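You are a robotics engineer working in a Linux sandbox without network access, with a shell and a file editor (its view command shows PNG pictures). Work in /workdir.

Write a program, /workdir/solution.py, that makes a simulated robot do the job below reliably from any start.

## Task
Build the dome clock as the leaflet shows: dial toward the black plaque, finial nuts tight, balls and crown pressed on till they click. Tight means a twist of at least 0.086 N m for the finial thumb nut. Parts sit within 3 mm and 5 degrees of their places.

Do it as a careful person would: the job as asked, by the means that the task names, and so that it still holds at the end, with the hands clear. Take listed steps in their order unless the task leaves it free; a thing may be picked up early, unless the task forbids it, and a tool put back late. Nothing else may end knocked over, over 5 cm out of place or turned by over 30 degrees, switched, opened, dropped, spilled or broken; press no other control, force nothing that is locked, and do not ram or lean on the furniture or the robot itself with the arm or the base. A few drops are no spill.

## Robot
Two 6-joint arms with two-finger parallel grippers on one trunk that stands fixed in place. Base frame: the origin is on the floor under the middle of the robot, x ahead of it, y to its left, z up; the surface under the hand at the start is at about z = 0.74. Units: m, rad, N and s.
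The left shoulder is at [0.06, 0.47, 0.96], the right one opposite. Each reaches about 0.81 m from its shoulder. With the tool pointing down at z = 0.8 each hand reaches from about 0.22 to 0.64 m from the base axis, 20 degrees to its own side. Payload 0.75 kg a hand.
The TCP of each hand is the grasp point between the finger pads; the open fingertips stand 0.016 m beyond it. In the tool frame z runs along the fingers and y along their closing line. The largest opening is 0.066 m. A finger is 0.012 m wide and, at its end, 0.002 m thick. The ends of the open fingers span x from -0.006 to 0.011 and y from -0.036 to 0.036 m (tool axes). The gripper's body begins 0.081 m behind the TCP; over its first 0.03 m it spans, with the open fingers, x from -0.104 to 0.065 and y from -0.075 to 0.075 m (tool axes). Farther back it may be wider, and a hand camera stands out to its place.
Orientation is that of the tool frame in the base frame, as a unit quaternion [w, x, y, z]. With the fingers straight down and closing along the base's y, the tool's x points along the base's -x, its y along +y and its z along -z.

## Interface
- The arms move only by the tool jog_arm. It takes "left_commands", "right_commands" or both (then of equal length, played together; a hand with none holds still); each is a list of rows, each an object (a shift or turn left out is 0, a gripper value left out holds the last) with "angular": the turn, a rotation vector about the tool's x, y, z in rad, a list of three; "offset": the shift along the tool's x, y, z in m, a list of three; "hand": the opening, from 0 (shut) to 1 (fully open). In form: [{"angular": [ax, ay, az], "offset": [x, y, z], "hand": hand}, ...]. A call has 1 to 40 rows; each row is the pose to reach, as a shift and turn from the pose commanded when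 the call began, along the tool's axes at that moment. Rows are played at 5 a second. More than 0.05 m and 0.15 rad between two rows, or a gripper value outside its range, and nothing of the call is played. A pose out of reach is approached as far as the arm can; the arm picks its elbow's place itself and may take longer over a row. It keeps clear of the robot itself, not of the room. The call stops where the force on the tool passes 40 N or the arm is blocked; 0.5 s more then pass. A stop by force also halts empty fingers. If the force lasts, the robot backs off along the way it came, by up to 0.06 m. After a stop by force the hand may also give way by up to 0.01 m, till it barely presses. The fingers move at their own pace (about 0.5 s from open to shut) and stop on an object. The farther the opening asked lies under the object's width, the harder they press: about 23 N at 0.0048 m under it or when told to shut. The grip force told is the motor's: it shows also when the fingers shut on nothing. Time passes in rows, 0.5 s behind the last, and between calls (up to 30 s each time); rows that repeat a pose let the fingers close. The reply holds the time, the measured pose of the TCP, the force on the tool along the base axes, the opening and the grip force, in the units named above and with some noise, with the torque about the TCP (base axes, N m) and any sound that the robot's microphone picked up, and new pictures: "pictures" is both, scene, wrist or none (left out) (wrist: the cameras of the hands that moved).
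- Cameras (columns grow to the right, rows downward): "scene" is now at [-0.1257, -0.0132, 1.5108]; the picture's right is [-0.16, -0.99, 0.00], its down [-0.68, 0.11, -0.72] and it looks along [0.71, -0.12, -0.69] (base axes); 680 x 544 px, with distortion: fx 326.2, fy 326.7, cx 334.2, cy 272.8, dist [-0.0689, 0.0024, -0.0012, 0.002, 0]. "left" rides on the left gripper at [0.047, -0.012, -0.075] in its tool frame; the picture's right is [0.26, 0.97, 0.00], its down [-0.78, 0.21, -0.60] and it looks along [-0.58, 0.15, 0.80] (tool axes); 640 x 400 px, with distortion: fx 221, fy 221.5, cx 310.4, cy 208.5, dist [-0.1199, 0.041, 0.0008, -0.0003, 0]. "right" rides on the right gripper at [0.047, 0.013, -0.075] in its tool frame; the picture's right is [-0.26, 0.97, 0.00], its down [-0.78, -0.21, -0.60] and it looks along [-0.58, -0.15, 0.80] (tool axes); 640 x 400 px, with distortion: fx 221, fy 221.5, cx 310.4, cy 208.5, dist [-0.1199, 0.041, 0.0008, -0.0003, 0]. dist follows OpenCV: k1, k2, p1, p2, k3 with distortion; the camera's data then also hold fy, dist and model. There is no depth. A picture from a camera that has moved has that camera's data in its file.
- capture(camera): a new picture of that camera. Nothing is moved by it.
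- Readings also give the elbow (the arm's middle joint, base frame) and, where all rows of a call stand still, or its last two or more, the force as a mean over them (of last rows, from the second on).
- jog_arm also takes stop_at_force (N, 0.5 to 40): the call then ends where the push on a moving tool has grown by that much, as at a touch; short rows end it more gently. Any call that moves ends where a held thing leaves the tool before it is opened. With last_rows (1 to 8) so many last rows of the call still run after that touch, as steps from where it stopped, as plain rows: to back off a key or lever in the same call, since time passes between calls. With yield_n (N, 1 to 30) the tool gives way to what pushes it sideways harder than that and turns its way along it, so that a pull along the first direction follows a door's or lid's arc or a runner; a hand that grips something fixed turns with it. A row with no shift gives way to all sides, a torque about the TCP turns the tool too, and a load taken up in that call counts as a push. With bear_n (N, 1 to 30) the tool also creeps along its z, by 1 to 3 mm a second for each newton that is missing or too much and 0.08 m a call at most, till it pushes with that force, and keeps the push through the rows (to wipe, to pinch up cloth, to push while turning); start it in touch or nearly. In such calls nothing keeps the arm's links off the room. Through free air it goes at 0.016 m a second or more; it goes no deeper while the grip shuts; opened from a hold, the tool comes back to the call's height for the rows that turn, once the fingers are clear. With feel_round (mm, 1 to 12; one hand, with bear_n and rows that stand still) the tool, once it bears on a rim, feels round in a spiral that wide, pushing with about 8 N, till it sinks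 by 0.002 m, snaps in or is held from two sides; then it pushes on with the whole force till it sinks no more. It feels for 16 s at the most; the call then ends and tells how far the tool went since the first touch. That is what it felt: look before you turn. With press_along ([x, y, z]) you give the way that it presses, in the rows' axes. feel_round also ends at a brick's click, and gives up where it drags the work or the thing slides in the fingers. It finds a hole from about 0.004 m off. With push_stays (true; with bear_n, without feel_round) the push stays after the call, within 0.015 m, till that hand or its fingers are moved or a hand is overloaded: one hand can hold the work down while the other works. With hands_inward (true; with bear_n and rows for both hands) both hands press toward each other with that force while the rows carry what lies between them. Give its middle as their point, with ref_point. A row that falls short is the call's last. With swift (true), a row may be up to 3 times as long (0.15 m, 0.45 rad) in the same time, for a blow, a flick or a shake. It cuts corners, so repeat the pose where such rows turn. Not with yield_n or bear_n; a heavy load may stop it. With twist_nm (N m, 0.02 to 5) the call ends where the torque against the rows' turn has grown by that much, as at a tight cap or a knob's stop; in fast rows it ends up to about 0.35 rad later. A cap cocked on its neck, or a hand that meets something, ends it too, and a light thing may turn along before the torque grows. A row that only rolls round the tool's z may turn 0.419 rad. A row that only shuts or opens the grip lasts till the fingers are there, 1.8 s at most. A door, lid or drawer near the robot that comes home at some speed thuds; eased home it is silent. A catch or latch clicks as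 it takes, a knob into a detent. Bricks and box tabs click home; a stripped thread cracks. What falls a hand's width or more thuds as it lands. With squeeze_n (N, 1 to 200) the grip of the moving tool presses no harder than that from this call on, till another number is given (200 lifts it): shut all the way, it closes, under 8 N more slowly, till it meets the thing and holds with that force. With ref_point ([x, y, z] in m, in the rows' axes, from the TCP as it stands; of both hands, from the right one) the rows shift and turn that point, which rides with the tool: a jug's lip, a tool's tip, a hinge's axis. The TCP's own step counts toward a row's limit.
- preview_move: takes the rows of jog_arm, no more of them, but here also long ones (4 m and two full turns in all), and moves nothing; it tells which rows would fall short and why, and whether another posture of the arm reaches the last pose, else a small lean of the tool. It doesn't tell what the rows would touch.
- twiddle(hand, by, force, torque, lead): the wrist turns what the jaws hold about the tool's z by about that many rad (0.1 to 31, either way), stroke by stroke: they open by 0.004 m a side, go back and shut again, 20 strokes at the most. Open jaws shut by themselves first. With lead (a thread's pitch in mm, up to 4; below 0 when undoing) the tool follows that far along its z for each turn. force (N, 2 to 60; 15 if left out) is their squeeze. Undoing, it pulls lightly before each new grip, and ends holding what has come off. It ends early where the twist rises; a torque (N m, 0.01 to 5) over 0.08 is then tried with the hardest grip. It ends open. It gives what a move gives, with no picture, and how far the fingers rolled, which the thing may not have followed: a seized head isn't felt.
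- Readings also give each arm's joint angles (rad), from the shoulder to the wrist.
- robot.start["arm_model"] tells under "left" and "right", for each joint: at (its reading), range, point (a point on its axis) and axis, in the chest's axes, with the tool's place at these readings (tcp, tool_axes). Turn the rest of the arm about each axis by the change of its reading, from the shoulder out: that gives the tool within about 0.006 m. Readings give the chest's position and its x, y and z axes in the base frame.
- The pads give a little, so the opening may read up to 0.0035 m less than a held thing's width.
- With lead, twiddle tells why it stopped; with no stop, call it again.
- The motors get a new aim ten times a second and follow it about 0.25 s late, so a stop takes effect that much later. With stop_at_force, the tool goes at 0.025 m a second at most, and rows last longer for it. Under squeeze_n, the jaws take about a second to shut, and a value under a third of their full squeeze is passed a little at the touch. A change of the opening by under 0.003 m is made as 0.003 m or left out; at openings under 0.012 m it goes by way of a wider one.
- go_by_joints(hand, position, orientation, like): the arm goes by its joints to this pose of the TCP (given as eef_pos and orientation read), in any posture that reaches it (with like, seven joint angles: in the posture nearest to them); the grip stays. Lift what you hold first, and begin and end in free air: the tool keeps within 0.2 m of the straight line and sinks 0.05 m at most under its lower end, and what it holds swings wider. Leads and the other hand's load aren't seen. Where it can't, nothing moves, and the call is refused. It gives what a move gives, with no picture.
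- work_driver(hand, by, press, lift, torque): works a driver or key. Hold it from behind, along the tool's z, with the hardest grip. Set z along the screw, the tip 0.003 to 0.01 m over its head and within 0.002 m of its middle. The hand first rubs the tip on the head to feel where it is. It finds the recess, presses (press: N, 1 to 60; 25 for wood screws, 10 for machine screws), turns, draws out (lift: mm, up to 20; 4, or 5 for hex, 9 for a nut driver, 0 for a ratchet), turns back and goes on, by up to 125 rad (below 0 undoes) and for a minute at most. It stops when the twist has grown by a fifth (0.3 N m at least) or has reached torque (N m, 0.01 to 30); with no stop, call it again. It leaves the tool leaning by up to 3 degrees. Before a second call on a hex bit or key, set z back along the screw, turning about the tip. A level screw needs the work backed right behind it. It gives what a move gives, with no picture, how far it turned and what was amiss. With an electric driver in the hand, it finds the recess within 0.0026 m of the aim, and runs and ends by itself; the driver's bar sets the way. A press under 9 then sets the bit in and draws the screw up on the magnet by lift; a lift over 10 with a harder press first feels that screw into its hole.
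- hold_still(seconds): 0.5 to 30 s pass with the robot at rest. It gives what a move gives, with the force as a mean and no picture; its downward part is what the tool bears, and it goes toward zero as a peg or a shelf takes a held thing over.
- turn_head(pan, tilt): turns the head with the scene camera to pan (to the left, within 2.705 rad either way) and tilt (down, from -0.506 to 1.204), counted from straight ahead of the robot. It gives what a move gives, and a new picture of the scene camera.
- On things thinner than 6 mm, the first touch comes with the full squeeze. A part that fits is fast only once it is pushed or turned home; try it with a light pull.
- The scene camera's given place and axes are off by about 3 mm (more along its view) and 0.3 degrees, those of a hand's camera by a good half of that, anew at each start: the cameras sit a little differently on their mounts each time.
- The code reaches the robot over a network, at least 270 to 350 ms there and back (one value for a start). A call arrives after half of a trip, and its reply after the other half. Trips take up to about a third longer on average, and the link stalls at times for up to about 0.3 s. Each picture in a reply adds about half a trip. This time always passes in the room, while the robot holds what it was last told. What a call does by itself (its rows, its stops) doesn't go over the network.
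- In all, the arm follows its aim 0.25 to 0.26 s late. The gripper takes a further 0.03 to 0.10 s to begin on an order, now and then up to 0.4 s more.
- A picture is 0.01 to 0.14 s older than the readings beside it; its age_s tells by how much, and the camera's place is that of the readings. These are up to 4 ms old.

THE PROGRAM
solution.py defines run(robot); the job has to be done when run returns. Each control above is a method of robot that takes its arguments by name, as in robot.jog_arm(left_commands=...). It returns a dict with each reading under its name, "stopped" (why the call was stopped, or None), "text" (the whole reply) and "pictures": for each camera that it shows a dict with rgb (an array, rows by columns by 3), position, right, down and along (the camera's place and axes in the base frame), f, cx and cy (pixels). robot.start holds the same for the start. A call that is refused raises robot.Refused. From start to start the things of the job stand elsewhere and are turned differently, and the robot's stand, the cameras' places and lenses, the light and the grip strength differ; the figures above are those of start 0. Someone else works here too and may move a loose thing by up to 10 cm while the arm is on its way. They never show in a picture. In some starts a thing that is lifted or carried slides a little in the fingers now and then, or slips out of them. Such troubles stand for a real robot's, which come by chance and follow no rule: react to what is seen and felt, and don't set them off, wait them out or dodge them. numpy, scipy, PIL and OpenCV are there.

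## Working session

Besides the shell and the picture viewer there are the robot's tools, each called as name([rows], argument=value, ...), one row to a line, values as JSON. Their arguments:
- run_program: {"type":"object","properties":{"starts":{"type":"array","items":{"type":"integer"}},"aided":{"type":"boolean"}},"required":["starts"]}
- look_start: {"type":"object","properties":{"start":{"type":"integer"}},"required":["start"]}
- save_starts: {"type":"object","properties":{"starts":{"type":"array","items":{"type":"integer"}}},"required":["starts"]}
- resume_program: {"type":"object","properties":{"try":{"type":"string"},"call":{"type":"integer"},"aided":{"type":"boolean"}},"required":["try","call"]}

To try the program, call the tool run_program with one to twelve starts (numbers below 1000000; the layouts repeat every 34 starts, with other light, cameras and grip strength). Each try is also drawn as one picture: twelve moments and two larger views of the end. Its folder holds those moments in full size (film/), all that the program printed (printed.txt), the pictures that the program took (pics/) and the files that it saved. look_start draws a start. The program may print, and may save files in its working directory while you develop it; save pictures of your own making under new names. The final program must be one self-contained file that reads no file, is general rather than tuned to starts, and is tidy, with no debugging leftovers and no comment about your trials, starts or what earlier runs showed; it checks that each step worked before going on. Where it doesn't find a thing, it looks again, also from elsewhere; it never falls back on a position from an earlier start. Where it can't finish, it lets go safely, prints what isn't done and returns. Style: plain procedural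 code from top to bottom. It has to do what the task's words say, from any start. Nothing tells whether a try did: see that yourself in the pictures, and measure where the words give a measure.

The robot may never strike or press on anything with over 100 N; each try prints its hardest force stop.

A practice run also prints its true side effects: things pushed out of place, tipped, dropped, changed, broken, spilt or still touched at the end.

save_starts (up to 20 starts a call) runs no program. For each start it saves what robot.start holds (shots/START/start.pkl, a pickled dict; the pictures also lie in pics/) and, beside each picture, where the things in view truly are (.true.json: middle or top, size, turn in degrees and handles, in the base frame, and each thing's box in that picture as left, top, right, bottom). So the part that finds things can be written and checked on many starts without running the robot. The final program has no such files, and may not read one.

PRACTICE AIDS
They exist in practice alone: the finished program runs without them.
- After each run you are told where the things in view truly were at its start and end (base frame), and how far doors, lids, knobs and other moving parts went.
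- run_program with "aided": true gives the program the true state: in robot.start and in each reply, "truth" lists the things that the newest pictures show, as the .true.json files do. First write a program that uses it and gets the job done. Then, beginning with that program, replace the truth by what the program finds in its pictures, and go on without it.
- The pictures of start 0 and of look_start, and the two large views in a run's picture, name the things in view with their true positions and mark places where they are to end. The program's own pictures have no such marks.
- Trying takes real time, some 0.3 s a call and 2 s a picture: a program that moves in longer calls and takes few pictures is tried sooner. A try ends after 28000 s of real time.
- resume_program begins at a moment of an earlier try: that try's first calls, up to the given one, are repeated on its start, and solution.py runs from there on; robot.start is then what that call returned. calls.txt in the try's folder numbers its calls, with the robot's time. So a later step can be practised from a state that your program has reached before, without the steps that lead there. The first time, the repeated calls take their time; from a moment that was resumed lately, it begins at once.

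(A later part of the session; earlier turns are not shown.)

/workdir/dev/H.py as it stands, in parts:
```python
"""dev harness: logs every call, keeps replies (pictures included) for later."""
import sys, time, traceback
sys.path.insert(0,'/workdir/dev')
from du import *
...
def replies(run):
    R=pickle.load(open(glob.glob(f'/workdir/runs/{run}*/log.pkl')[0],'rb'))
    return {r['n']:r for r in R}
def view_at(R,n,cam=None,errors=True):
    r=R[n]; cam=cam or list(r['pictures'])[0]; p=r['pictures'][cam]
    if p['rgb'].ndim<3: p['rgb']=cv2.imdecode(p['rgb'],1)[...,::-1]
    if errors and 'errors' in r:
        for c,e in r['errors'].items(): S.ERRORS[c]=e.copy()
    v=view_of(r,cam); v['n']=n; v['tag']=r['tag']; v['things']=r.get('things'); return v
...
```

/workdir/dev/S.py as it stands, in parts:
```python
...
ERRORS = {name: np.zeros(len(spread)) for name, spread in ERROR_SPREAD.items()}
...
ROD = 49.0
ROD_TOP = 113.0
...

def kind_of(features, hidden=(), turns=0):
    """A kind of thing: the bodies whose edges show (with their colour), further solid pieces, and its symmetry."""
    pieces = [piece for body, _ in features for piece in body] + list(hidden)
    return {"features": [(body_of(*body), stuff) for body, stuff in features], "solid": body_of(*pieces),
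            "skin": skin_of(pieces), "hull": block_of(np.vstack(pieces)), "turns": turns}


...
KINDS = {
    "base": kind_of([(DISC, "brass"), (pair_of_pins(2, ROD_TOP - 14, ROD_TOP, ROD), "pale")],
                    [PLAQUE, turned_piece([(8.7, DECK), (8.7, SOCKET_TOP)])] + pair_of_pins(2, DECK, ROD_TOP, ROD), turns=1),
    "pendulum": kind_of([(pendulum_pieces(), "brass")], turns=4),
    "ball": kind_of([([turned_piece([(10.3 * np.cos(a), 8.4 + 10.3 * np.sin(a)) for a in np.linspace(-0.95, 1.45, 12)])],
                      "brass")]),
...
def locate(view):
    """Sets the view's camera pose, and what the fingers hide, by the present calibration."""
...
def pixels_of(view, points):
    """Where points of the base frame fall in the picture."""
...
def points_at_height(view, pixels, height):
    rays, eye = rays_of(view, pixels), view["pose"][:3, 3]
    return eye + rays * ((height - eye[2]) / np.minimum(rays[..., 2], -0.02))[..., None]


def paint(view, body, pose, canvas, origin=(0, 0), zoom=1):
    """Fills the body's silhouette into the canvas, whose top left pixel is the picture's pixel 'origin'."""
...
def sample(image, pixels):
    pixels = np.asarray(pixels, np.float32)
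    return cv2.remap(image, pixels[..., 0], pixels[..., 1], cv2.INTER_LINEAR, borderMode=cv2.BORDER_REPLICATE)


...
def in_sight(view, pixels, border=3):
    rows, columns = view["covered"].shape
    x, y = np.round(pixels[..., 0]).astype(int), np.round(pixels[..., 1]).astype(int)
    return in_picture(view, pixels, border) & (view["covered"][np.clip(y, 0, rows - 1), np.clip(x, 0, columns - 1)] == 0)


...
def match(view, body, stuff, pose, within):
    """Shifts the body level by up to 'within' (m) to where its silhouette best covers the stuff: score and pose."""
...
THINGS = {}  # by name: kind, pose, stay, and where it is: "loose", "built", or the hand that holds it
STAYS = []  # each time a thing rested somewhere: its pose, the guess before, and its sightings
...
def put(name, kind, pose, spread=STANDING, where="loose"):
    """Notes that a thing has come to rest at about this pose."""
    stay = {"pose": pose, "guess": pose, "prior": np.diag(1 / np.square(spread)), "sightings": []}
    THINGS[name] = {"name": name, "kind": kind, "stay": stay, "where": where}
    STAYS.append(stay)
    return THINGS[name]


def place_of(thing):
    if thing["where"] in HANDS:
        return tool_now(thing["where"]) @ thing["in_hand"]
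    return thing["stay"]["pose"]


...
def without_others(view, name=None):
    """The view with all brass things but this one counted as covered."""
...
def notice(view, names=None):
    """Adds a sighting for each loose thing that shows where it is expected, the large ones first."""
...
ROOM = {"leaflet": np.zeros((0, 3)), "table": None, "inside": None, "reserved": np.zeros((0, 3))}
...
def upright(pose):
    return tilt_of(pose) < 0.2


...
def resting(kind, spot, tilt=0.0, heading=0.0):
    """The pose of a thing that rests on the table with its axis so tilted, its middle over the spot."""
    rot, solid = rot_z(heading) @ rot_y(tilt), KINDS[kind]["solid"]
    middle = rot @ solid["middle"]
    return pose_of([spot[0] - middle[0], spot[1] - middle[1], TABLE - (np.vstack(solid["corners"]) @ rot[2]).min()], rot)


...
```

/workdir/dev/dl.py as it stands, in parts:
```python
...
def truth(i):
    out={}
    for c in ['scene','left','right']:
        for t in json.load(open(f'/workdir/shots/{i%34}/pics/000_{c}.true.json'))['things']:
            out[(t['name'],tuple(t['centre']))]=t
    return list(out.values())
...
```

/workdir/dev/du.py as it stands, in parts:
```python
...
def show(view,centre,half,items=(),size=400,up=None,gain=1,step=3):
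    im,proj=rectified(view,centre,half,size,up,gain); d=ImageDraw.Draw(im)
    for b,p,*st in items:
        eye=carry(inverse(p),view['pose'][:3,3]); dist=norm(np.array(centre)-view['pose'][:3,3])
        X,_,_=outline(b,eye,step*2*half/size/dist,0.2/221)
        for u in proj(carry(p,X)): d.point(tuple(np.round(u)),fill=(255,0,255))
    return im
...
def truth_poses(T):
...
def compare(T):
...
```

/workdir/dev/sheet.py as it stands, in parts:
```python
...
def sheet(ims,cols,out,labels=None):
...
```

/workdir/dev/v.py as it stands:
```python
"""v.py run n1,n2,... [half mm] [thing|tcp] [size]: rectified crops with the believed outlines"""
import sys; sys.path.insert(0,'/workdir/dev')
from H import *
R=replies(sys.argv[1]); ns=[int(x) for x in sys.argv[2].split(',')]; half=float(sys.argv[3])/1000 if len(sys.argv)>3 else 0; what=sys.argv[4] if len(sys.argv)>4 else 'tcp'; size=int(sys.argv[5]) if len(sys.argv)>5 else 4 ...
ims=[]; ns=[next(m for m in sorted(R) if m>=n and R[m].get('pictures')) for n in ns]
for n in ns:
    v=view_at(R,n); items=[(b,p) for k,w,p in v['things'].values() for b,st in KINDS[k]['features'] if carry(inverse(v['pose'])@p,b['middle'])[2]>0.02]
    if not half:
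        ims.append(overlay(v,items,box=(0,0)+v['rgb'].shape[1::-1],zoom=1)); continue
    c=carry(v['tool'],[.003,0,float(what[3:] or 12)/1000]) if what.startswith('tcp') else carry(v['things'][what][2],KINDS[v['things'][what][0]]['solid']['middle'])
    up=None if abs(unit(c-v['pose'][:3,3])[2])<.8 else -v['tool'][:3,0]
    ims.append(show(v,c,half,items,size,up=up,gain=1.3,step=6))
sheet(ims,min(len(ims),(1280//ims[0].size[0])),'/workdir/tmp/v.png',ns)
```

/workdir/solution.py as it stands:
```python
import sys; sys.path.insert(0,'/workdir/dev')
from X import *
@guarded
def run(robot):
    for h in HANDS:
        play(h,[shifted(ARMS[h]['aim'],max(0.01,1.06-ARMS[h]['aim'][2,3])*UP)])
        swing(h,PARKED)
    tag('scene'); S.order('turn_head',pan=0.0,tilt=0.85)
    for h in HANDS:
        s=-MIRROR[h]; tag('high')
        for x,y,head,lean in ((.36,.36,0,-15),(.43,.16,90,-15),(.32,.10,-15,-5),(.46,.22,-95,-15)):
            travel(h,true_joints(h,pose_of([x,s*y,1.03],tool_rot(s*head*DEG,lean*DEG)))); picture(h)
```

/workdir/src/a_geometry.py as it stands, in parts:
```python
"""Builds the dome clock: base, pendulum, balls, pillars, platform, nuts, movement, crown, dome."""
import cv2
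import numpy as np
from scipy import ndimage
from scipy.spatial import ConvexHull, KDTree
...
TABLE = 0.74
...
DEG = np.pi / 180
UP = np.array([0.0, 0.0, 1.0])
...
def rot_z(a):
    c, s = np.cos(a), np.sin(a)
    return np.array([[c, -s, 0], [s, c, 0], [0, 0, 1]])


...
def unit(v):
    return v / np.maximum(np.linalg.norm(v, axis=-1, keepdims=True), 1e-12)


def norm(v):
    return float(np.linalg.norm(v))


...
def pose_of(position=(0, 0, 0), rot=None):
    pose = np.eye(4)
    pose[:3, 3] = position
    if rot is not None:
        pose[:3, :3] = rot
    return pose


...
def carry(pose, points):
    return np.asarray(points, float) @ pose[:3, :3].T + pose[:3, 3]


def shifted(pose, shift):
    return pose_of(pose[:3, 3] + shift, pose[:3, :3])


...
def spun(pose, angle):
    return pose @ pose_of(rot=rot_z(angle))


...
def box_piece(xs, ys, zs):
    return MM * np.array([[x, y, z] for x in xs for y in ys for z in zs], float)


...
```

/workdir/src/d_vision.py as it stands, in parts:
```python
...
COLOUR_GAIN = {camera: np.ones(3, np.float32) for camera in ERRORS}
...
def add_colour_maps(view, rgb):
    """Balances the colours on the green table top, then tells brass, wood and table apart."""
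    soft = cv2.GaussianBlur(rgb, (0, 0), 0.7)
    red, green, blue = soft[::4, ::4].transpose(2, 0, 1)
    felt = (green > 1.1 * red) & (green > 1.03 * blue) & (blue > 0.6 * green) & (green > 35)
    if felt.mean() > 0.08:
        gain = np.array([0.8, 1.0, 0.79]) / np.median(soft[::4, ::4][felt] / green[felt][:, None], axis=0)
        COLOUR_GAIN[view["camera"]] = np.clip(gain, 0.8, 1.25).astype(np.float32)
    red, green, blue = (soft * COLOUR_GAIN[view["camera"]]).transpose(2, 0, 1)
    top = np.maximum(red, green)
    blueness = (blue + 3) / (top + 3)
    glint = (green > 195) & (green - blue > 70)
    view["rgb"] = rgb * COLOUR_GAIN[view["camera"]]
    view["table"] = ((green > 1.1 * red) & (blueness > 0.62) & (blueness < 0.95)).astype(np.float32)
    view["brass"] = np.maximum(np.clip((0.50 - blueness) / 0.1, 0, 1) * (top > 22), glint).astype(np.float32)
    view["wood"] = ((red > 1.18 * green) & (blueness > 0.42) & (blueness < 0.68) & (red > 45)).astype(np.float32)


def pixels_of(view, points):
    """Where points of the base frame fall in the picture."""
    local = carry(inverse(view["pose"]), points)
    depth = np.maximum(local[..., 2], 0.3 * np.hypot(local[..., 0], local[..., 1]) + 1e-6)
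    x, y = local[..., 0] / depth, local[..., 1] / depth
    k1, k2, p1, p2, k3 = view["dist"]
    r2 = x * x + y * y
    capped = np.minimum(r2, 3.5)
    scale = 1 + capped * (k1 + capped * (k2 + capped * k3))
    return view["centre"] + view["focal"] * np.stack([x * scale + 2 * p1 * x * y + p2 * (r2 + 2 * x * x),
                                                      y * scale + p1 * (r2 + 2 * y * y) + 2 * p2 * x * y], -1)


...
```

```bash
cd /workdir; cat > src/j_finding.py <<'E'


# ---------------------------------------------------------------- finding things

BOARD_TOP = 0.008
PLATFORM_REST = 0.0195
# How each kind may rest: the tilt of its axis (degrees) and the headings worth telling apart.
RESTS = {"ball": [(0, 1)], "nut": [(90, 12), (0, 1)], "crown": [(90, 12)], "pillar": [(0, 1)], "pendulum": [(0, 20)],
         "platform": [(0, 24)], "movement": [(0, 16)], "dome": [(0, 1)]}
# Points on the base's plaque and on the movement's dial: neither is brass, and both face their own -y.
FRONTS = {"base": box_piece((-12, 0, 12), (-78.7,), (5, 10)), "movement": box_piece((-16, -8, 8, 16), (-18.4,), (24, 47))}


def largest_blob(mask):
    labels, _ = ndimage.label(ndimage.binary_opening(mask > 0.5, iterations=2))
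    sizes = np.bincount(labels.ravel(), minlength=2)
    return np.argwhere(labels == 1 + sizes[1:].argmax())[:, ::-1]


def map_room(view):
    """Finds the table top and the leaflet that stands on it; tells which pixels show that part of the table."""
    top = largest_blob(view["table"])
    if len(top) < 5000:
        raise RuntimeError("the table is not in sight")
    edges = ConvexHull(points_at_height(view, top, TABLE)[:, :2]).equations

    def inside(points):
        return -(points[..., :2] @ edges[:, :2].T + edges[:, 2]).max(-1)

    grid = np.stack(np.meshgrid(np.arange(0.1, 0.9, 0.01), np.arange(-0.8, 0.8, 0.01)), -1).reshape(-1, 2)
    below = points_at_height(view, np.stack(np.meshgrid(*map(np.arange, view["table"].shape[::-1])), -1), TABLE)
    shown, room = inside(below) > 0.01, inside(grid)
    paper = largest_blob(shown & (view["rgb"].min(2) > 1.25 * np.median(sample(view["rgb"], top[None, ::20])[..., 1])))
    if len(paper) > 500:
        foot = np.array([(x, paper[paper[:, 0] == x, 1].max()) for x in np.unique(paper[:, 0])])
        foot = points_at_height(view, foot, TABLE)[:, :2]
        level = foot
        for limit in (0.04, 0.015, 0.006):
            slope, front = np.polyfit(level[:, 1], level[:, 0], 1)
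            level = foot[foot[:, 0] < front + slope * foot[:, 1] + limit]
        wall = grid[(np.abs(grid[:, 0] - front - slope * grid[:, 1] - 0.05) < 0.055)
                    & (grid[:, 1] > foot[:, 1].min() - 0.01) & (grid[:, 1] < foot[:, 1].max() + 0.01)]
        ROOM["leaflet"] = np.array([[x, y, z] for x, y in wall[::2] for z in np.arange(TABLE, TABLE + 0.29, 0.02)])
        room = np.minimum(room, KDTree(wall).query(grid)[0])
        shown &= cv2.fillConvexPoly(np.zeros_like(view["covered"]), cv2.convexHull(paper.astype(np.int32)), 1) == 0
    ROOM.update(table=grid[room > 0.001], inside=room[room > 0.001])
    return shown


def find_slabs(view, shown):
    """Finds the base, the board and the crown's block in the head's picture, by their colours and sizes."""
    blob = largest_blob(view["brass"] * shown)
    if len(blob) < 400:
        raise RuntimeError("the base is not in sight")
    middle = np.median(points_at_height(view, blob, TABLE + 0.02), axis=0)
    put("base", "base", pose_of([middle[0], middle[1], TABLE]), np.array([0.015, 0.015, 0.0003, 0.002, 0.002, 0.002]))
    wood = ndimage.binary_closing(view["wood"] * shown, iterations=2)
    for name, height, least in (("board", BOARD_TOP, 1000), ("block", 0.015, 60)):
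        blob = largest_blob(wood)
        if len(blob) > least:
            (x, y), (long, wide), angle = cv2.minAreaRect(points_at_height(view, blob, TABLE + height)[:, :2].astype(np.float32))
            pose = pose_of([x, y, TABLE], rot_z((angle + 90 * (wide > long)) * DEG))
            put(name, name, pose, np.array([0.008, 0.008, 0.0003, 0.002, 0.002, 0.06 if name == "board" else 0.3]))
            wood &= paint(view, KINDS[name]["solid"], pose @ np.diag([1.2, 1.2, 1.2, 1]), np.zeros_like(view["covered"])) == 0


def votes(views, points, stuff="brass"):
    """For each point, how many of the views show the stuff there, and how many show the point at all."""
    shown = seen = 0
    for view in views:
        pixels = pixels_of(view, points)
        sight = in_sight(view, pixels)
        shown, seen = shown + sample(view[stuff], pixels) * sight, seen + sight
    return shown, seen


def support(kind, spots):
    """How high above the table a thing rests at these spots."""
    if "board" not in THINGS:
        return np.zeros(spots.shape[:-1])
    board = place_of(THINGS["board"])
    local = np.abs((spots - board[:2, 3]) @ board[:2, :2])
    return (local < [0.115, 0.085]).all(-1) * (PLATFORM_REST if kind == "platform" else BOARD_TOP)


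def brass_spots(views, kind, count):
    """The places where most views agree on brass at the height of such a thing's middle."""
    low, high = ROOM["table"].min(0) - 0.01, ROOM["table"].max(0) + 0.01
    grid = np.stack(np.meshgrid(*[np.arange(a, b, 0.003) for a, b in zip(low, high)]), -1)
    height = {"pendulum": 0.016, "nut": 0.008, "crown": 0.008}.get(kind, KINDS[kind]["features"][0][0]["middle"][2])
    shown, seen = votes(views, np.dstack([grid, TABLE + height + support(kind, grid)]))
    blur = {"pendulum": 4, "platform": 5, "movement": 4}.get(kind, 1.5)
    share = ndimage.gaussian_filter(shown / (seen + 0.3), blur)
    peaks = (share == ndimage.maximum_filter(share, 7)) & (share > 0.2)
    spots = grid[peaks][np.argsort(-share[peaks])]
    return spots[KDTree(ROOM["table"]).query(spots)[0] < 0.015][:count]


def likeness(views, kind, pose):
    """How well such a thing at about this pose explains the nearest views, and where they would have it."""
    body = KINDS[kind]["features"][0][0]
    middle = carry(pose, body["middle"])
    views = sorted((view for view in views if in_sight(view, pixels_of(view, middle))), key=lambda view: coarseness(view, middle))
    total, weights, place = 0.0, 1e-9, 1e-9 * pose[:3, 3]
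    for view in views[:4]:
        score, moved = match(view, body, "brass", pose, 0.006 + 0.2 * body["radius"])
        weight = coarseness(view, middle) ** -1
        total, weights, place = total + weight * score, weights + weight, place + weight * moved[:3, 3]
    return total / (weights + 100), pose_of(place / weights, pose[:3, :3])


def coarseness(view, point):
    """The size of a pixel at the point."""
    return norm(point - view["pose"][:3, 3]) / view["focal"][0]


def best_rest(views, kind, spot):
    """The likeliest way for such a thing to rest at the spot: its score and pose."""
    best = (-1.0, None)
    for tilt, count in RESTS[kind]:
        for k in range(count // max(KINDS[kind]["turns"], 1)):
            pose = shifted(resting(kind, spot, tilt * DEG, k * 2 * np.pi / count), support(kind, spot) * UP)
            best = max(best, likeness(views, kind, pose), key=lambda found: found[0])
    return best


def spread_at_rest(kind, pose, shift, turn):
    """The doubt about a resting thing: level shifts and, where it matters, a turn about the vertical."""
    return np.array([shift, shift, 0.0003, 0.002, 0.002, turn if KINDS[kind]["turns"] or not upright(pose) else 0.002])


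def find(names, views):
    """Seeks the named things among the brass that nothing else accounts for. Tells which were found."""
    kinds = [name.split()[0] for name in names]
    for name in names:
        THINGS.pop(name, None)
    clear = [without_others(view) for view in views]
    spots = brass_spots(clear, kinds[0], 2 * len(names) + 4)
    if len(spots) == 0:
        return []
    rests = {kind: [best_rest(clear, kind, spot) for spot in spots] for kind in set(kinds)}
    scores = np.array([[score for score, _ in rests[kind]] for kind in kinds])
    found = []
    for row, column in zip(*linear_sum_assignment(scores, maximize=True)):
        score, pose = rests[kinds[row]][column]
        if score > 0.4:
            put(names[row], kinds[row], pose, spread_at_rest(kinds[row], pose, 0.004, 0.25))["score"] = score
            found.append(names[row])
    for view in views:
        notice(view, found)
    return found


def find_rods(views):
    """Turns the base so that its rods stand where the views show their pale tips."""
    base, yaws = place_of(THINGS["base"]), np.arange(0, np.pi, 2 * DEG)
    tips = np.array([carry(spun(base, yaw), box_piece((-ROD, ROD), (0,), (ROD_TOP - 10, ROD_TOP - 4))) for yaw in yaws])
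    for view in views:
        blue = view["rgb"][..., 2]
        view["thin"] = np.clip(cv2.GaussianBlur(blue - cv2.morphologyEx(blue, cv2.MORPH_OPEN, np.ones((7, 7))), (0, 0), 1.5), 0, 30)
    pose = spun(base, yaws[votes(views, tips, "thin")[0].sum(1).argmax()])
    put("base", "base", pose, spread_at_rest("base", pose, 0.003, 0.05))


def front_evidence(thing, views):
    """Above 0 if the views show the plaque or the dial where the thing's pose has it, below 0 if they show it opposite."""
    evidence = 0.0
    for sign, pose in ((1, place_of(thing)), (-1, spun(place_of(thing), np.pi))):
        points = carry(pose, FRONTS[thing["kind"]])
        for view in views:
            facing = -unit(view["pose"][:3, 3] - points[0]) @ pose[:3, 1]
            brass, seen = votes([without_others(view, thing["name"])], points[None])
            if facing > 0.2:
                evidence += sign * facing * np.mean(seen - 2 * brass) * 0.001 / coarseness(view, points[0])
    return evidence
E
sed -i 's/^from scipy import ndimage$/from scipy import ndimage\nfrom scipy.optimize import linear_sum_assignment/' src/a_geometry.py
cat > tmp/s4.py <<'E'
import sys,time; sys.path.insert(0,'/workdir/dev')
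from H import *
def reset():
    THINGS.clear(); STAYS.clear()
    for e in S.ERRORS: S.ERRORS[e]=S.ERRORS[e]*0
    ROOM['leaflet']=np.zeros((0,3))
for st in map(int,sys.argv[1:]):
    t0=time.time(); R=replies(f'0??_start{st}'); reset(); T=truth(st)
    V=[view_at(R,n,errors=False) for n,r in R.items() if n and r.get('pictures')]
    shown=map_room(V[0]); find_slabs(V[0],shown)
    print('==',st,'table',ROOM['table'].min(0),ROOM['table'].max(0),'leaflet',ROOM['leaflet'].min(0)[:2],ROOM['leaflet'].max(0)[:2]); 
    for v in V: locate(v); s=notice(v); print(''.join(n[1] for n in s) or '-',end=' ')
    for v in V: locate(v)
    find_rods(V)
    for v in V: notice(v,['base'])
    for v in V: locate(v)
    for g in (['movement'],['platform'],['pillar 1','pillar 2'],['pendulum'],['dome'],['ball %d'%k for k in range(1,5)]+['nut 1','nut 2','crown']):
        f=find(g,V)
        for v in V: locate(v)
    print('front %.1f %.1f'%(front_evidence(THINGS['base'],V),front_evidence(THINGS['movement'],V)),'t %.0f'%(time.time()-t0))
    print('; '.join(f"{n[:3]} {THINGS[n].get('score',0)*100:.0f} {norm(d):.1f} {a:.0f}° n{k}" for n,d,a,k in compare(T)))
E
python3 tmp/s4.py 102 107
```

```text
== 102 table [ 0.29 -0.74] [0.89 0.65] leaflet [ 0.72 -0.18] [0.86 0.3 ]
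oal o o oa oal - al al oal front 0.0 0.2 t 7
bas 0 1.8 -1° n6; boa 0 2.6 180° n6; blo 0 2.4 -1° n5; mov 63 3.8 -5° n2; pla 70 2.9 -0° n6; pil 81 2.5 0° n5; pil 76 3.3 0° n4; pen 45 2.6 -4° n6; dom 74 3.1 0° n2; bal 42 0.9 0° n3; nut 46 324.0 90° n4; nut 45 73.9 90° n6
== 107 table [ 0.3  -0.75] [0.89 0.65] leaflet [ 0.74 -0.24] [0.87 0.27]
oal - o oa oal l al al oal front -0.5 -0.3 t 8
bas 0 3.8 180° n6; boa 0 2.3 -180° n5; blo 0 4.4 -0° n6; mov 48 7.7 -177° n2; pla 71 1.4 -1° n6; pil 81 2.4 0° n5; pil 78 2.4 0° n4; pen 48 3.9 -2° n4; dom 76 4.1 0° n3; bal 56 2.7 0° n4; bal 47 3.2 0° n4; nut 49 274.0 90° n5; nut 42 11.6 90° n1
```

```bash
cd /workdir; cat >> tmp/s4.py <<'E'
if len(sys.argv)==2:
    P=truth_poses(T); ims=[]
    for k,p in P:
        if k in('ball','nut','crown','movement','pendulum'):
            b=KINDS[k]['features'][0][0]; c=carry(p,b['middle']); vs=sorted([v for v in V if in_sight(v,pixels_of(v,c))],key=lambda v:coarseness(v,c))
            vs=(vs[:3]+[V[0]]*4)[:4]
            for v in vs:
                a=show(v,c,b['radius']*1.6,[(b,p)],110,gain=1.3,step=8); m=show(dict(v,rgb=np.dstack([v['brass']*255]*3)),c,b['radius']*1.6,[(b,p)],110,step=8)
                ImageDraw.Draw(m).text((2,2),'%.2f'%match(v,b,'brass',p,.008)[0],fill=(0,255,0)); ims+=[a,m]
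    sheet(ims,8,'tmp/v.png')
E
python3 tmp/s4.py 107 >/dev/null
```

```text
(no output)
```

View /workdir/tmp/v.png

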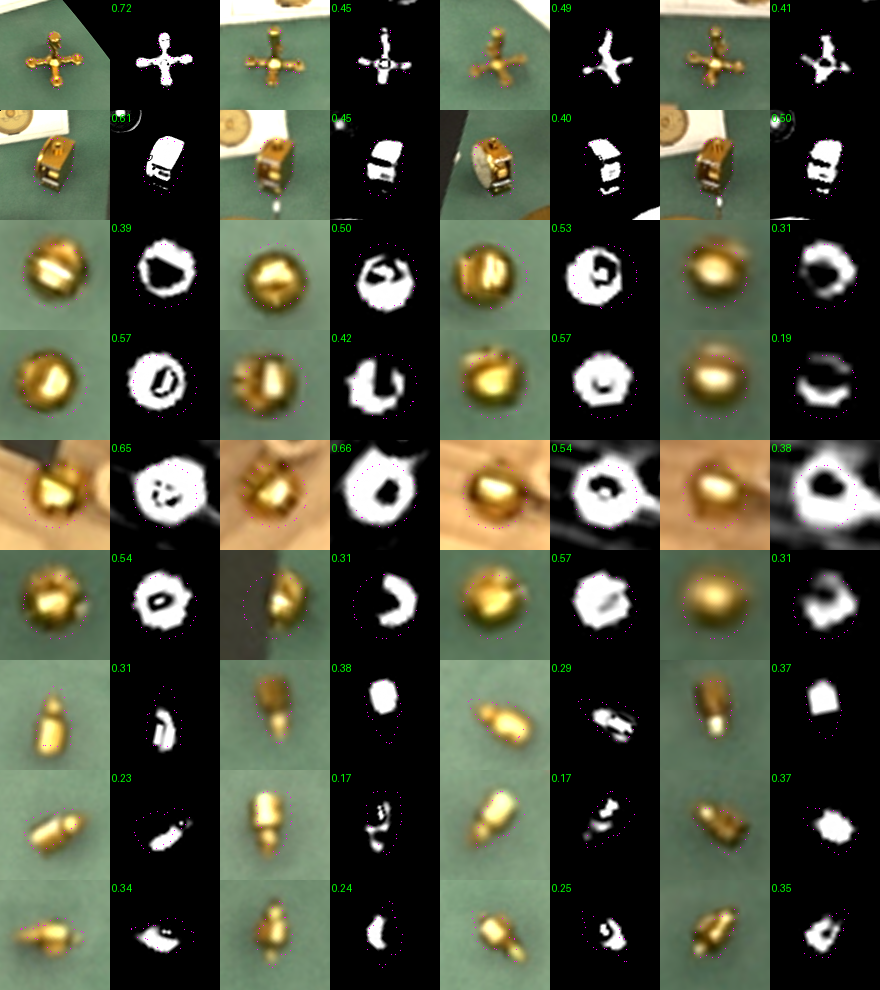

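```bash
cd /workdir; python3 - <<'E'
import re
p='src/d_vision.py'; s=open(p).read()
old=s[s.index('    glint = (green > 195)'):s.index('\n\ndef pixels_of')]
new='''    view["rgb"] = rgb * COLOUR_GAIN[view["camera"]]
    view["table"] = ((green > 1.1 * red) & (blueness > 0.62) & (blueness < 0.95)).astype(np.float32)
    view["wood"] = ((red > 1.18 * green) & (blueness > 0.42) & (blueness < 0.68) & (red > 45)).astype(np.float32)
    span = int(np.clip(0.017 * view["focal"][0] / (view["pose"][2, 3] - TABLE), 6, 40))
    woody = cv2.dilate((cv2.blur(view["wood"], (span, span)) > 0.85).astype(np.uint8), np.ones((2 * span + 3,) * 2, np.uint8))
    deep = np.clip((0.50 - blueness) / 0.1, 0, 1) * (top > 22)
    glint = (green > 150) & (red < 1.2 * green) & (red > green) & (green - blue > 50)
    warm = np.clip((red / (green + 1) - 0.96) / 0.1, 0, 1) * (blueness < 0.7) * (top > 35) * (woody == 0)
    view["brass"] = np.maximum(np.maximum(deep, warm), glint).astype(np.float32)
'''
open(p,'w').write(s.replace(old,new))
E
python3 tmp/s4.py 107; cat > tmp/s5.py <<'E'
import sys; sys.path.insert(0,'/workdir/dev')
from H import *
ims=[]
for a in sys.argv[1:]:
    run,n=a.split(':'); v=view_at(replies(run),int(n)); y=80*(v['camera']=='scene')
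    ims+=[Image.fromarray(np.clip(x,0,255).astype(np.uint8)[y:y+400,:640]) for x in (v['rgb'],np.dstack([v['brass'],v['brass'],np.maximum(v['brass'],.5*v['wood'])])*255)]
sheet(ims,2,'tmp/v.png')
E
python3 tmp/s5.py 027_start107:5 027_start107:13 027_start104:21
```

```text
== 107 table [ 0.3  -0.75] [0.89 0.65] leaflet [ 0.74 -0.24] [0.87 0.27]
oal - o oa oal l al al oal front -0.5 -0.2 t 8
bas 0 5.2 180° n6; boa 0 4.0 180° n5; blo 0 5.4 -0° n6; mov 69 8.4 -168° n2; pla 73 3.6 -1° n5; pil 81 4.1 0° n5; pil 78 4.2 0° n5; pen 73 4.9 6° n6; dom 70 3.5 0° n2; bal 63 4.5 0° n4; bal 67 4.1 0° n7; bal 72 4.7 0° n5; bal 67 5.4 0° n6; nut 70 5.5 5° n6; nut 62 4.6 3° n7; cro 67 4.8 4° n6Traceback (most recent call last):
  File "/workdir/tmp/s5.py", line 5, in <module>
    run,n=a.split(':'); v=view_at(replies(run),int(n)); y=80*(v['camera']=='scene')
                          ~~~~~~~^^^^^^^^^^^^^^^^^^^^^
  File "/workdir/dev/H.py", line 60, in view_at
    r=R[n]; cam=cam or list(r['pictures'])[0]; p=r['pictures'][cam]
                       ~~~~~~~~~~~~~~~~~~~^^^
IndexError: list index out of range
```

```bash
cd /workdir; python3 tmp/s5.py 027_start107:5 027_start107:13 027_start104:22; (python3 tmp/s4.py 102 103 104 105 106 108 > tmp/a.txt &  python3 tmp/s4.py 109 110 111 112 113 > tmp/b.txt; wait); cat tmp/a.txt tmp/b.txt
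```

```text
== 102 table [ 0.29 -0.74] [0.89 0.65] leaflet [ 0.72 -0.18] [0.86 0.3 ]
oal o o oa oal - al al oal front 0.0 0.2 t 8
bas 0 2.0 -0° n6; boa 0 2.1 180° n6; blo 0 1.8 -1° n5; mov 72 2.9 -7° n2; pla 73 2.8 -1° n5; pil 81 2.1 0° n6; pil 76 2.7 0° n4; pen 69 2.1 -3° n7; dom 75 4.6 0° n2; bal 66 2.0 0° n6; bal 69 1.9 0° n8; bal 67 2.2 0° n4; bal 72 1.0 0° n4; nut 59 2.3 1° n8; nut 63 1.9 3° n4; cro 58 1.4 1° n7
== 103 table [ 0.21 -0.69] [0.89 0.7 ] leaflet [ 0.65 -0.19] [0.78 0.32]
oal o o oal oal l al al oal front -0.4 0.3 t 9
bas 0 2.8 180° n8; boa 0 2.1 179° n6; blo 0 1.2 -0° n7; mov 66 1.0 0° n5; pla 69 3.1 -2° n4; pil 81 2.9 0° n5; pil 80 2.4 0° n4; pen 63 1.1 -0° n9; dom 70 5.9 0° n2; bal 70 2.2 0° n6; bal 72 1.0 0° n5; bal 68 2.5 0° n6; bal 66 2.1 0° n5; nut 73 1.5 1° n6; nut 64 1.4 1° n5; cro 62 1.5 2° n6
== 104 table [ 0.28 -0.64] [0.89 0.74] leaflet [ 0.68 -0.11] [0.87 0.39]
oal o oa oa oal - al al oal front -0.4 0.4 t 8
bas 0 2.8 -0° n7; boa 0 1.7 -180° n6; blo 0 0.9 -1° n5; mov 59 1.4 -1° n8; pla 74 2.1 -0° n5; pil 83 1.7 0° n6; pil 82 1.5 0° n6; pen 69 1.2 -2° n5; dom 75 3.9 0° n3; bal 70 2.1 0° n9; bal 70 1.8 0° n7; bal 68 1.8 0° n5; bal 66 2.2 0° n4; nut 67 1.9 1° n5; nut 66 1.4 0° n9; cro 61 1.3 2° n6
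== 105 table [ 0.17 -0.64] [0.86 0.75] leaflet [ 0.59 -0.03] [0.7  0.48]
oal oa oa oal oal al l oal oal front -0.1 0.8 t 10
bas 0 3.8 -1° n8; boa 0 4.3 -179° n7; blo 0 3.4 -0° n7; mov 72 4.8 -0° n6; pla 74 5.1 0° n5; pil 74 3.9 0° n6; pil 69 4.0 0° n7; pen 63 4.7 -1° n3; dom 69 1.0 0° n2; bal 66 4.4 0° n5; bal 71 3.9 0° n7; bal 69 4.9 0° n6; bal 71 4.9 0° n6; nut 67 4.1 1° n5; nut 63 3.2 2° n5; cro 65 2.5 4° n7
== 106 table [ 0.21 -0.69] [0.89 0.69] leaflet [ 0.62 -0.06] [0.75 0.46]
oal - o oal oal al al al oal front 0.6 1.0 t 9
bas 0 1.4 -0° n9; boa 0 1.9 180° n5; blo 0 1.0 -1° n7; mov 56 2.0 2° n3; pla 74 3.3 -0° n4; pil 78 2.1 0° n5; pil 75 1.7 0° n5; pen 74 1.2 0° n6; dom 70 5.3 0° n2; bal 69 1.4 0° n6; bal 68 0.9 0° n7; bal 68 6.2 0° n6; bal 57 482.0 0° n3; nut 66 0.7 1° n5; nut 74 326.7 90° n5; cro 66 1.5 4° n5
== 108 table [ 0.24 -0.7 ] [0.89 0.68] leaflet [ 0.69 -0.04] [0.86 0.3 ]
oal o oa oal oal l al al oal front 0.3 0.3 t 8
bas 0 1.8 -0° n9; boa 0 0.6 -180° n6; blo 0 2.0 -0° n7; mov 76 3.5 -3° n5; pla 69 0.7 -2° n6; pil 82 0.7 0° n5; pil 77 0.5 0° n5; pen 71 0.8 2° n5; dom 74 3.0 0° n4; bal 73 0.7 0° n6; bal 65 0.9 0° n4; bal 68 1.6 0° n4; bal 72 1.7 0° n4; nut 71 1.2 0° n8; nut 68 0.9 3° n8; cro 60 1.1 1° n6
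== 109 table [ 0.2  -0.59] [0.89 0.79] leaflet [ 0.63 -0.08] [0.8  0.37]
oal o oa oal oal a al al oal front -0.1 0.1 t 9
bas 0 3.8 -180° n9; boa 0 3.4 -180° n6; blo 0 3.5 -0° n6; mov 56 5.4 -15° n1; pla 67 3.1 0° n4; pil 75 2.9 0° n4; pil 70 3.4 0° n5; pen 72 3.8 -0° n4; dom 72 2.4 0° n3; bal 66 3.2 0° n5; bal 55 61.9 0° n4; bal 71 4.1 0° n6; bal 66 4.1 0° n4; nut 57 3.0 2° n6; nut 76 126.2 90° n6; cro 66 3.7 0° n8
== 110 table [ 0.2  -0.54] [0.89 0.79] leaflet [0.65 0.07] [0.76 0.6 ]
oal o oa oal oal l l l oa front -0.5 0.5 t 9
bas 0 5.5 180° n7; boa 0 5.0 -180° n6; blo 0 4.8 -0° n6; mov 62 4.4 -1° n3; pla 72 4.5 0° n4; pil 71 4.6 0° n5; pil 69 4.9 0° n4; pen 65 5.8 -6° n5; dom 72 4.4 0° n2; bal 72 4.7 0° n7; bal 70 6.3 0° n5; bal 68 5.5 0° n6; bal 66 4.4 0° n5; nut 72 5.0 1° n5; nut 63 4.7 3° n5; cro 67 6.0 3° n7
== 111 table [ 0.19 -0.59] [0.89 0.79] leaflet [ 0.56 -0.07] [0.8  0.46]
oal o oa oal oal - - l oa front 0.0 0.0 t 8
bas 0 5.3 -179° n7; boa 0 5.7 180° n6; blo 0 4.3 -0° n4; mov 62 267.7 114° n1; pla 44 23.3 2° n1; pil 76 5.5 0° n6; pil 75 6.5 0° n4; pen 67 7.1 -4° n5; dom 72 5.7 0° n3; bal 63 7.5 0° n4; bal 68 5.9 0° n5; bal 68 6.1 0° n5; bal 71 5.6 0° n5; nut 66 4.5 0° n7; nut 60 4.5 2° n7; cro 54 4.4 8° n5
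== 112 table [ 0.24 -0.54] [0.89 0.79] leaflet [ 0.66 -0.02] [0.81 0.47]
oal o oa oal oal - - l oa front 0.1 -0.5 t 9
bas 0 3.8 -180° n7; boa 0 3.7 -180° n6; blo 0 3.1 -1° n4; mov 75 5.4 -170° n3; pla 70 3.6 -0° n4; pil 74 3.4 0° n4; pil 74 4.0 0° n4; pen 55 3.2 -3° n5; dom 57 3.8 0° n3; bal 72 3.7 0° n6; bal 71 4.3 0° n4; bal 71 4.0 0° n5; bal 62 4.1 0° n3; nut 66 3.7 10° n5; nut 58 3.5 1° n5; cro 69 3.2 2° n6
== 113 table [ 0.24 -0.59] [0.89 0.79] leaflet [ 0.65 -0.08] [0.85 0.37]
oal oa oa oal oal l l l oal front 0.5 1.1 t 8
bas 0 2.9 0° n6; boa 0 3.3 180° n6; blo 0 2.4 -0° n7; mov 67 1.8 -1° n5; pla 69 2.7 -1° n4; pil 79 3.3 0° n4; pil 75 3.3 0° n6; pen 61 3.3 -4° n4; dom 70 3.6 0° n3; bal 75 3.7 0° n7; bal 71 2.6 0° n7; bal 67 3.6 0° n4; bal 68 3.8 0° n4; nut 64 2.1 0° n7; nut 65 2.0 4° n8; cro 68 3.0 0° n7
```

```bash
cd /workdir; grep -E "^##|pic|CHECK" runs/016_start46/log.txt | cut -c1-12 | tr '\n' ' ' | sed 's/  */ /g' | cut -c1-1200; echo; grep -E "^##|pic|CHECK" runs/018_start46/log.txt | cut -c1-12 | tr '\n' ' ' | sed 's/  */ /g' | cut -c1-600; sed -n 1,200p runs/018_start46/solution.py | cut -c1-220
```

```text
## take pend 4 7.2 6 10.2 11 17.4 14 22.2 ## carry pen 17 26.4 19 29.5 30 45.6 32 48.5 CHECKPOINT p ## take ball 35 55.7 37 58.8 42 66.0 45 70.7 ## carry bal 47 74.5 49 77.6 54 84.6 64 98.2 68 105.5 70 108.6 CHECKPOINT b ## take ball 74 116.2 76 119.5 81 126.6 84 131.4 ## carry bal 87 140.0 89 143.2 94 150.4 96 157.7 98 162.0 102 169.0 104 172.1 CHECKPOINT b ## take ball 109 184.2 111 187.4 116 194.6 119 199.5 ## carry bal 123 207.6 125 210.8 130 218.1 132 227.7 134 232.0 138 238.9 140 241.9 CHECKPOINT b ## take ball 143 247.9 145 251.1 150 258.1 153 262.7 ## carry bal 155 266.9 157 270.1 162 277.1 172 290.8 176 297.5 178 300.3 CHECKPOINT b 

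## take pill 35 54.9 37 58.2 42 65.5 45 70.5 ## carry pil 47 74.8 49 77.8 52 82.0 62 95.5 66 101.4 68 104.6 ## take pill 71 111.5 73 114.8 78 121.7 81 126.9 ## carry pil 83 130.7 85 133.9 88 138.1 100 154.6 104 161.3 106 164.4 ## take plat 109 169.8 111 173.2 116 180.3 119 185.4 ## carry pla 121 189.8 123 193.0 127 198.6 134 207.9 138 214.8 140 217.9 CHECKPOINT p 
import sys; sys.path.insert(0,'/workdir/dev')
from X import *
@guarded
def run(robot):
    restore('/workdir/runs/016_start46/ck_pend.pkl'); b=THINGS['base']
    for k,off in enumerate((0,.0015)):
        t=THINGS['pillar%d'%k]; plan=plan_carry(t,place_of(b)@pose_of([(2*k-1)*.049,0,.027]),.09,.12,['left']); h=plan['hand']
        take(t,plan); g,at,rel=carry_to(t,plan,b,[.125,.10],(0,1))
        for dz in (.094,.090): slide(h,g(dz,(off,0))); at()
        picture(h)
        if not descend(h,lambda dz:g(dz,(off,0)),at,(.087,.084,.081,.078)):
            slide(h,g(.092)); slide(h,g(.089)); descend(h,g,at,(.087,.084,.081,.078))
        descend(h,g,at,(.07,.05,.03,.012,.004,0,-.003)); picture(h); leave(t,place_of(b)@rel,.08); true('pillar')
    t=THINGS['platform']; plan=plan_carry(t,place_of(b)@pose_of([0,0,.097]),.09,.06,['left']); h=plan['hand']
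    take(t,plan); g,at,rel=carry_to(t,plan,b,[.07,.04,.026],(0,1))
    for dz in (.022,.019): slide(h,g(dz)); at()
    picture(h); descend(h,g,at,(.016,.013,.010,.005,.001,-.002)); picture(h); leave(t,place_of(b)@rel,.08); true('platform'); checkpoint('platform')
    t=THINGS['nut0']; plan=plan_carry(t,pose_of([.30,-.08,TABLE]),.07,.07); h=plan['hand']
    take(t,plan); g,at,rel=carry_to(t,plan,b,[.07,.03,.012],(0,)); descend(h,g,at,(.005,.002,0,-.001)); picture(h)
    leave(t,place_of(b)@rel,.08); true('nut'); t=put('nut0','nut',place_of(THINGS['nut0']),np.array([.003,.003,.0002,.002,.002,.01])); look(h); checkpoint('nutup')
```

```bash
cd /workdir; python3 dev/v.py 016_start46 32,47,49,54,70,87,104,140,178 50 pendulum 420
```

```text
(no output)
```

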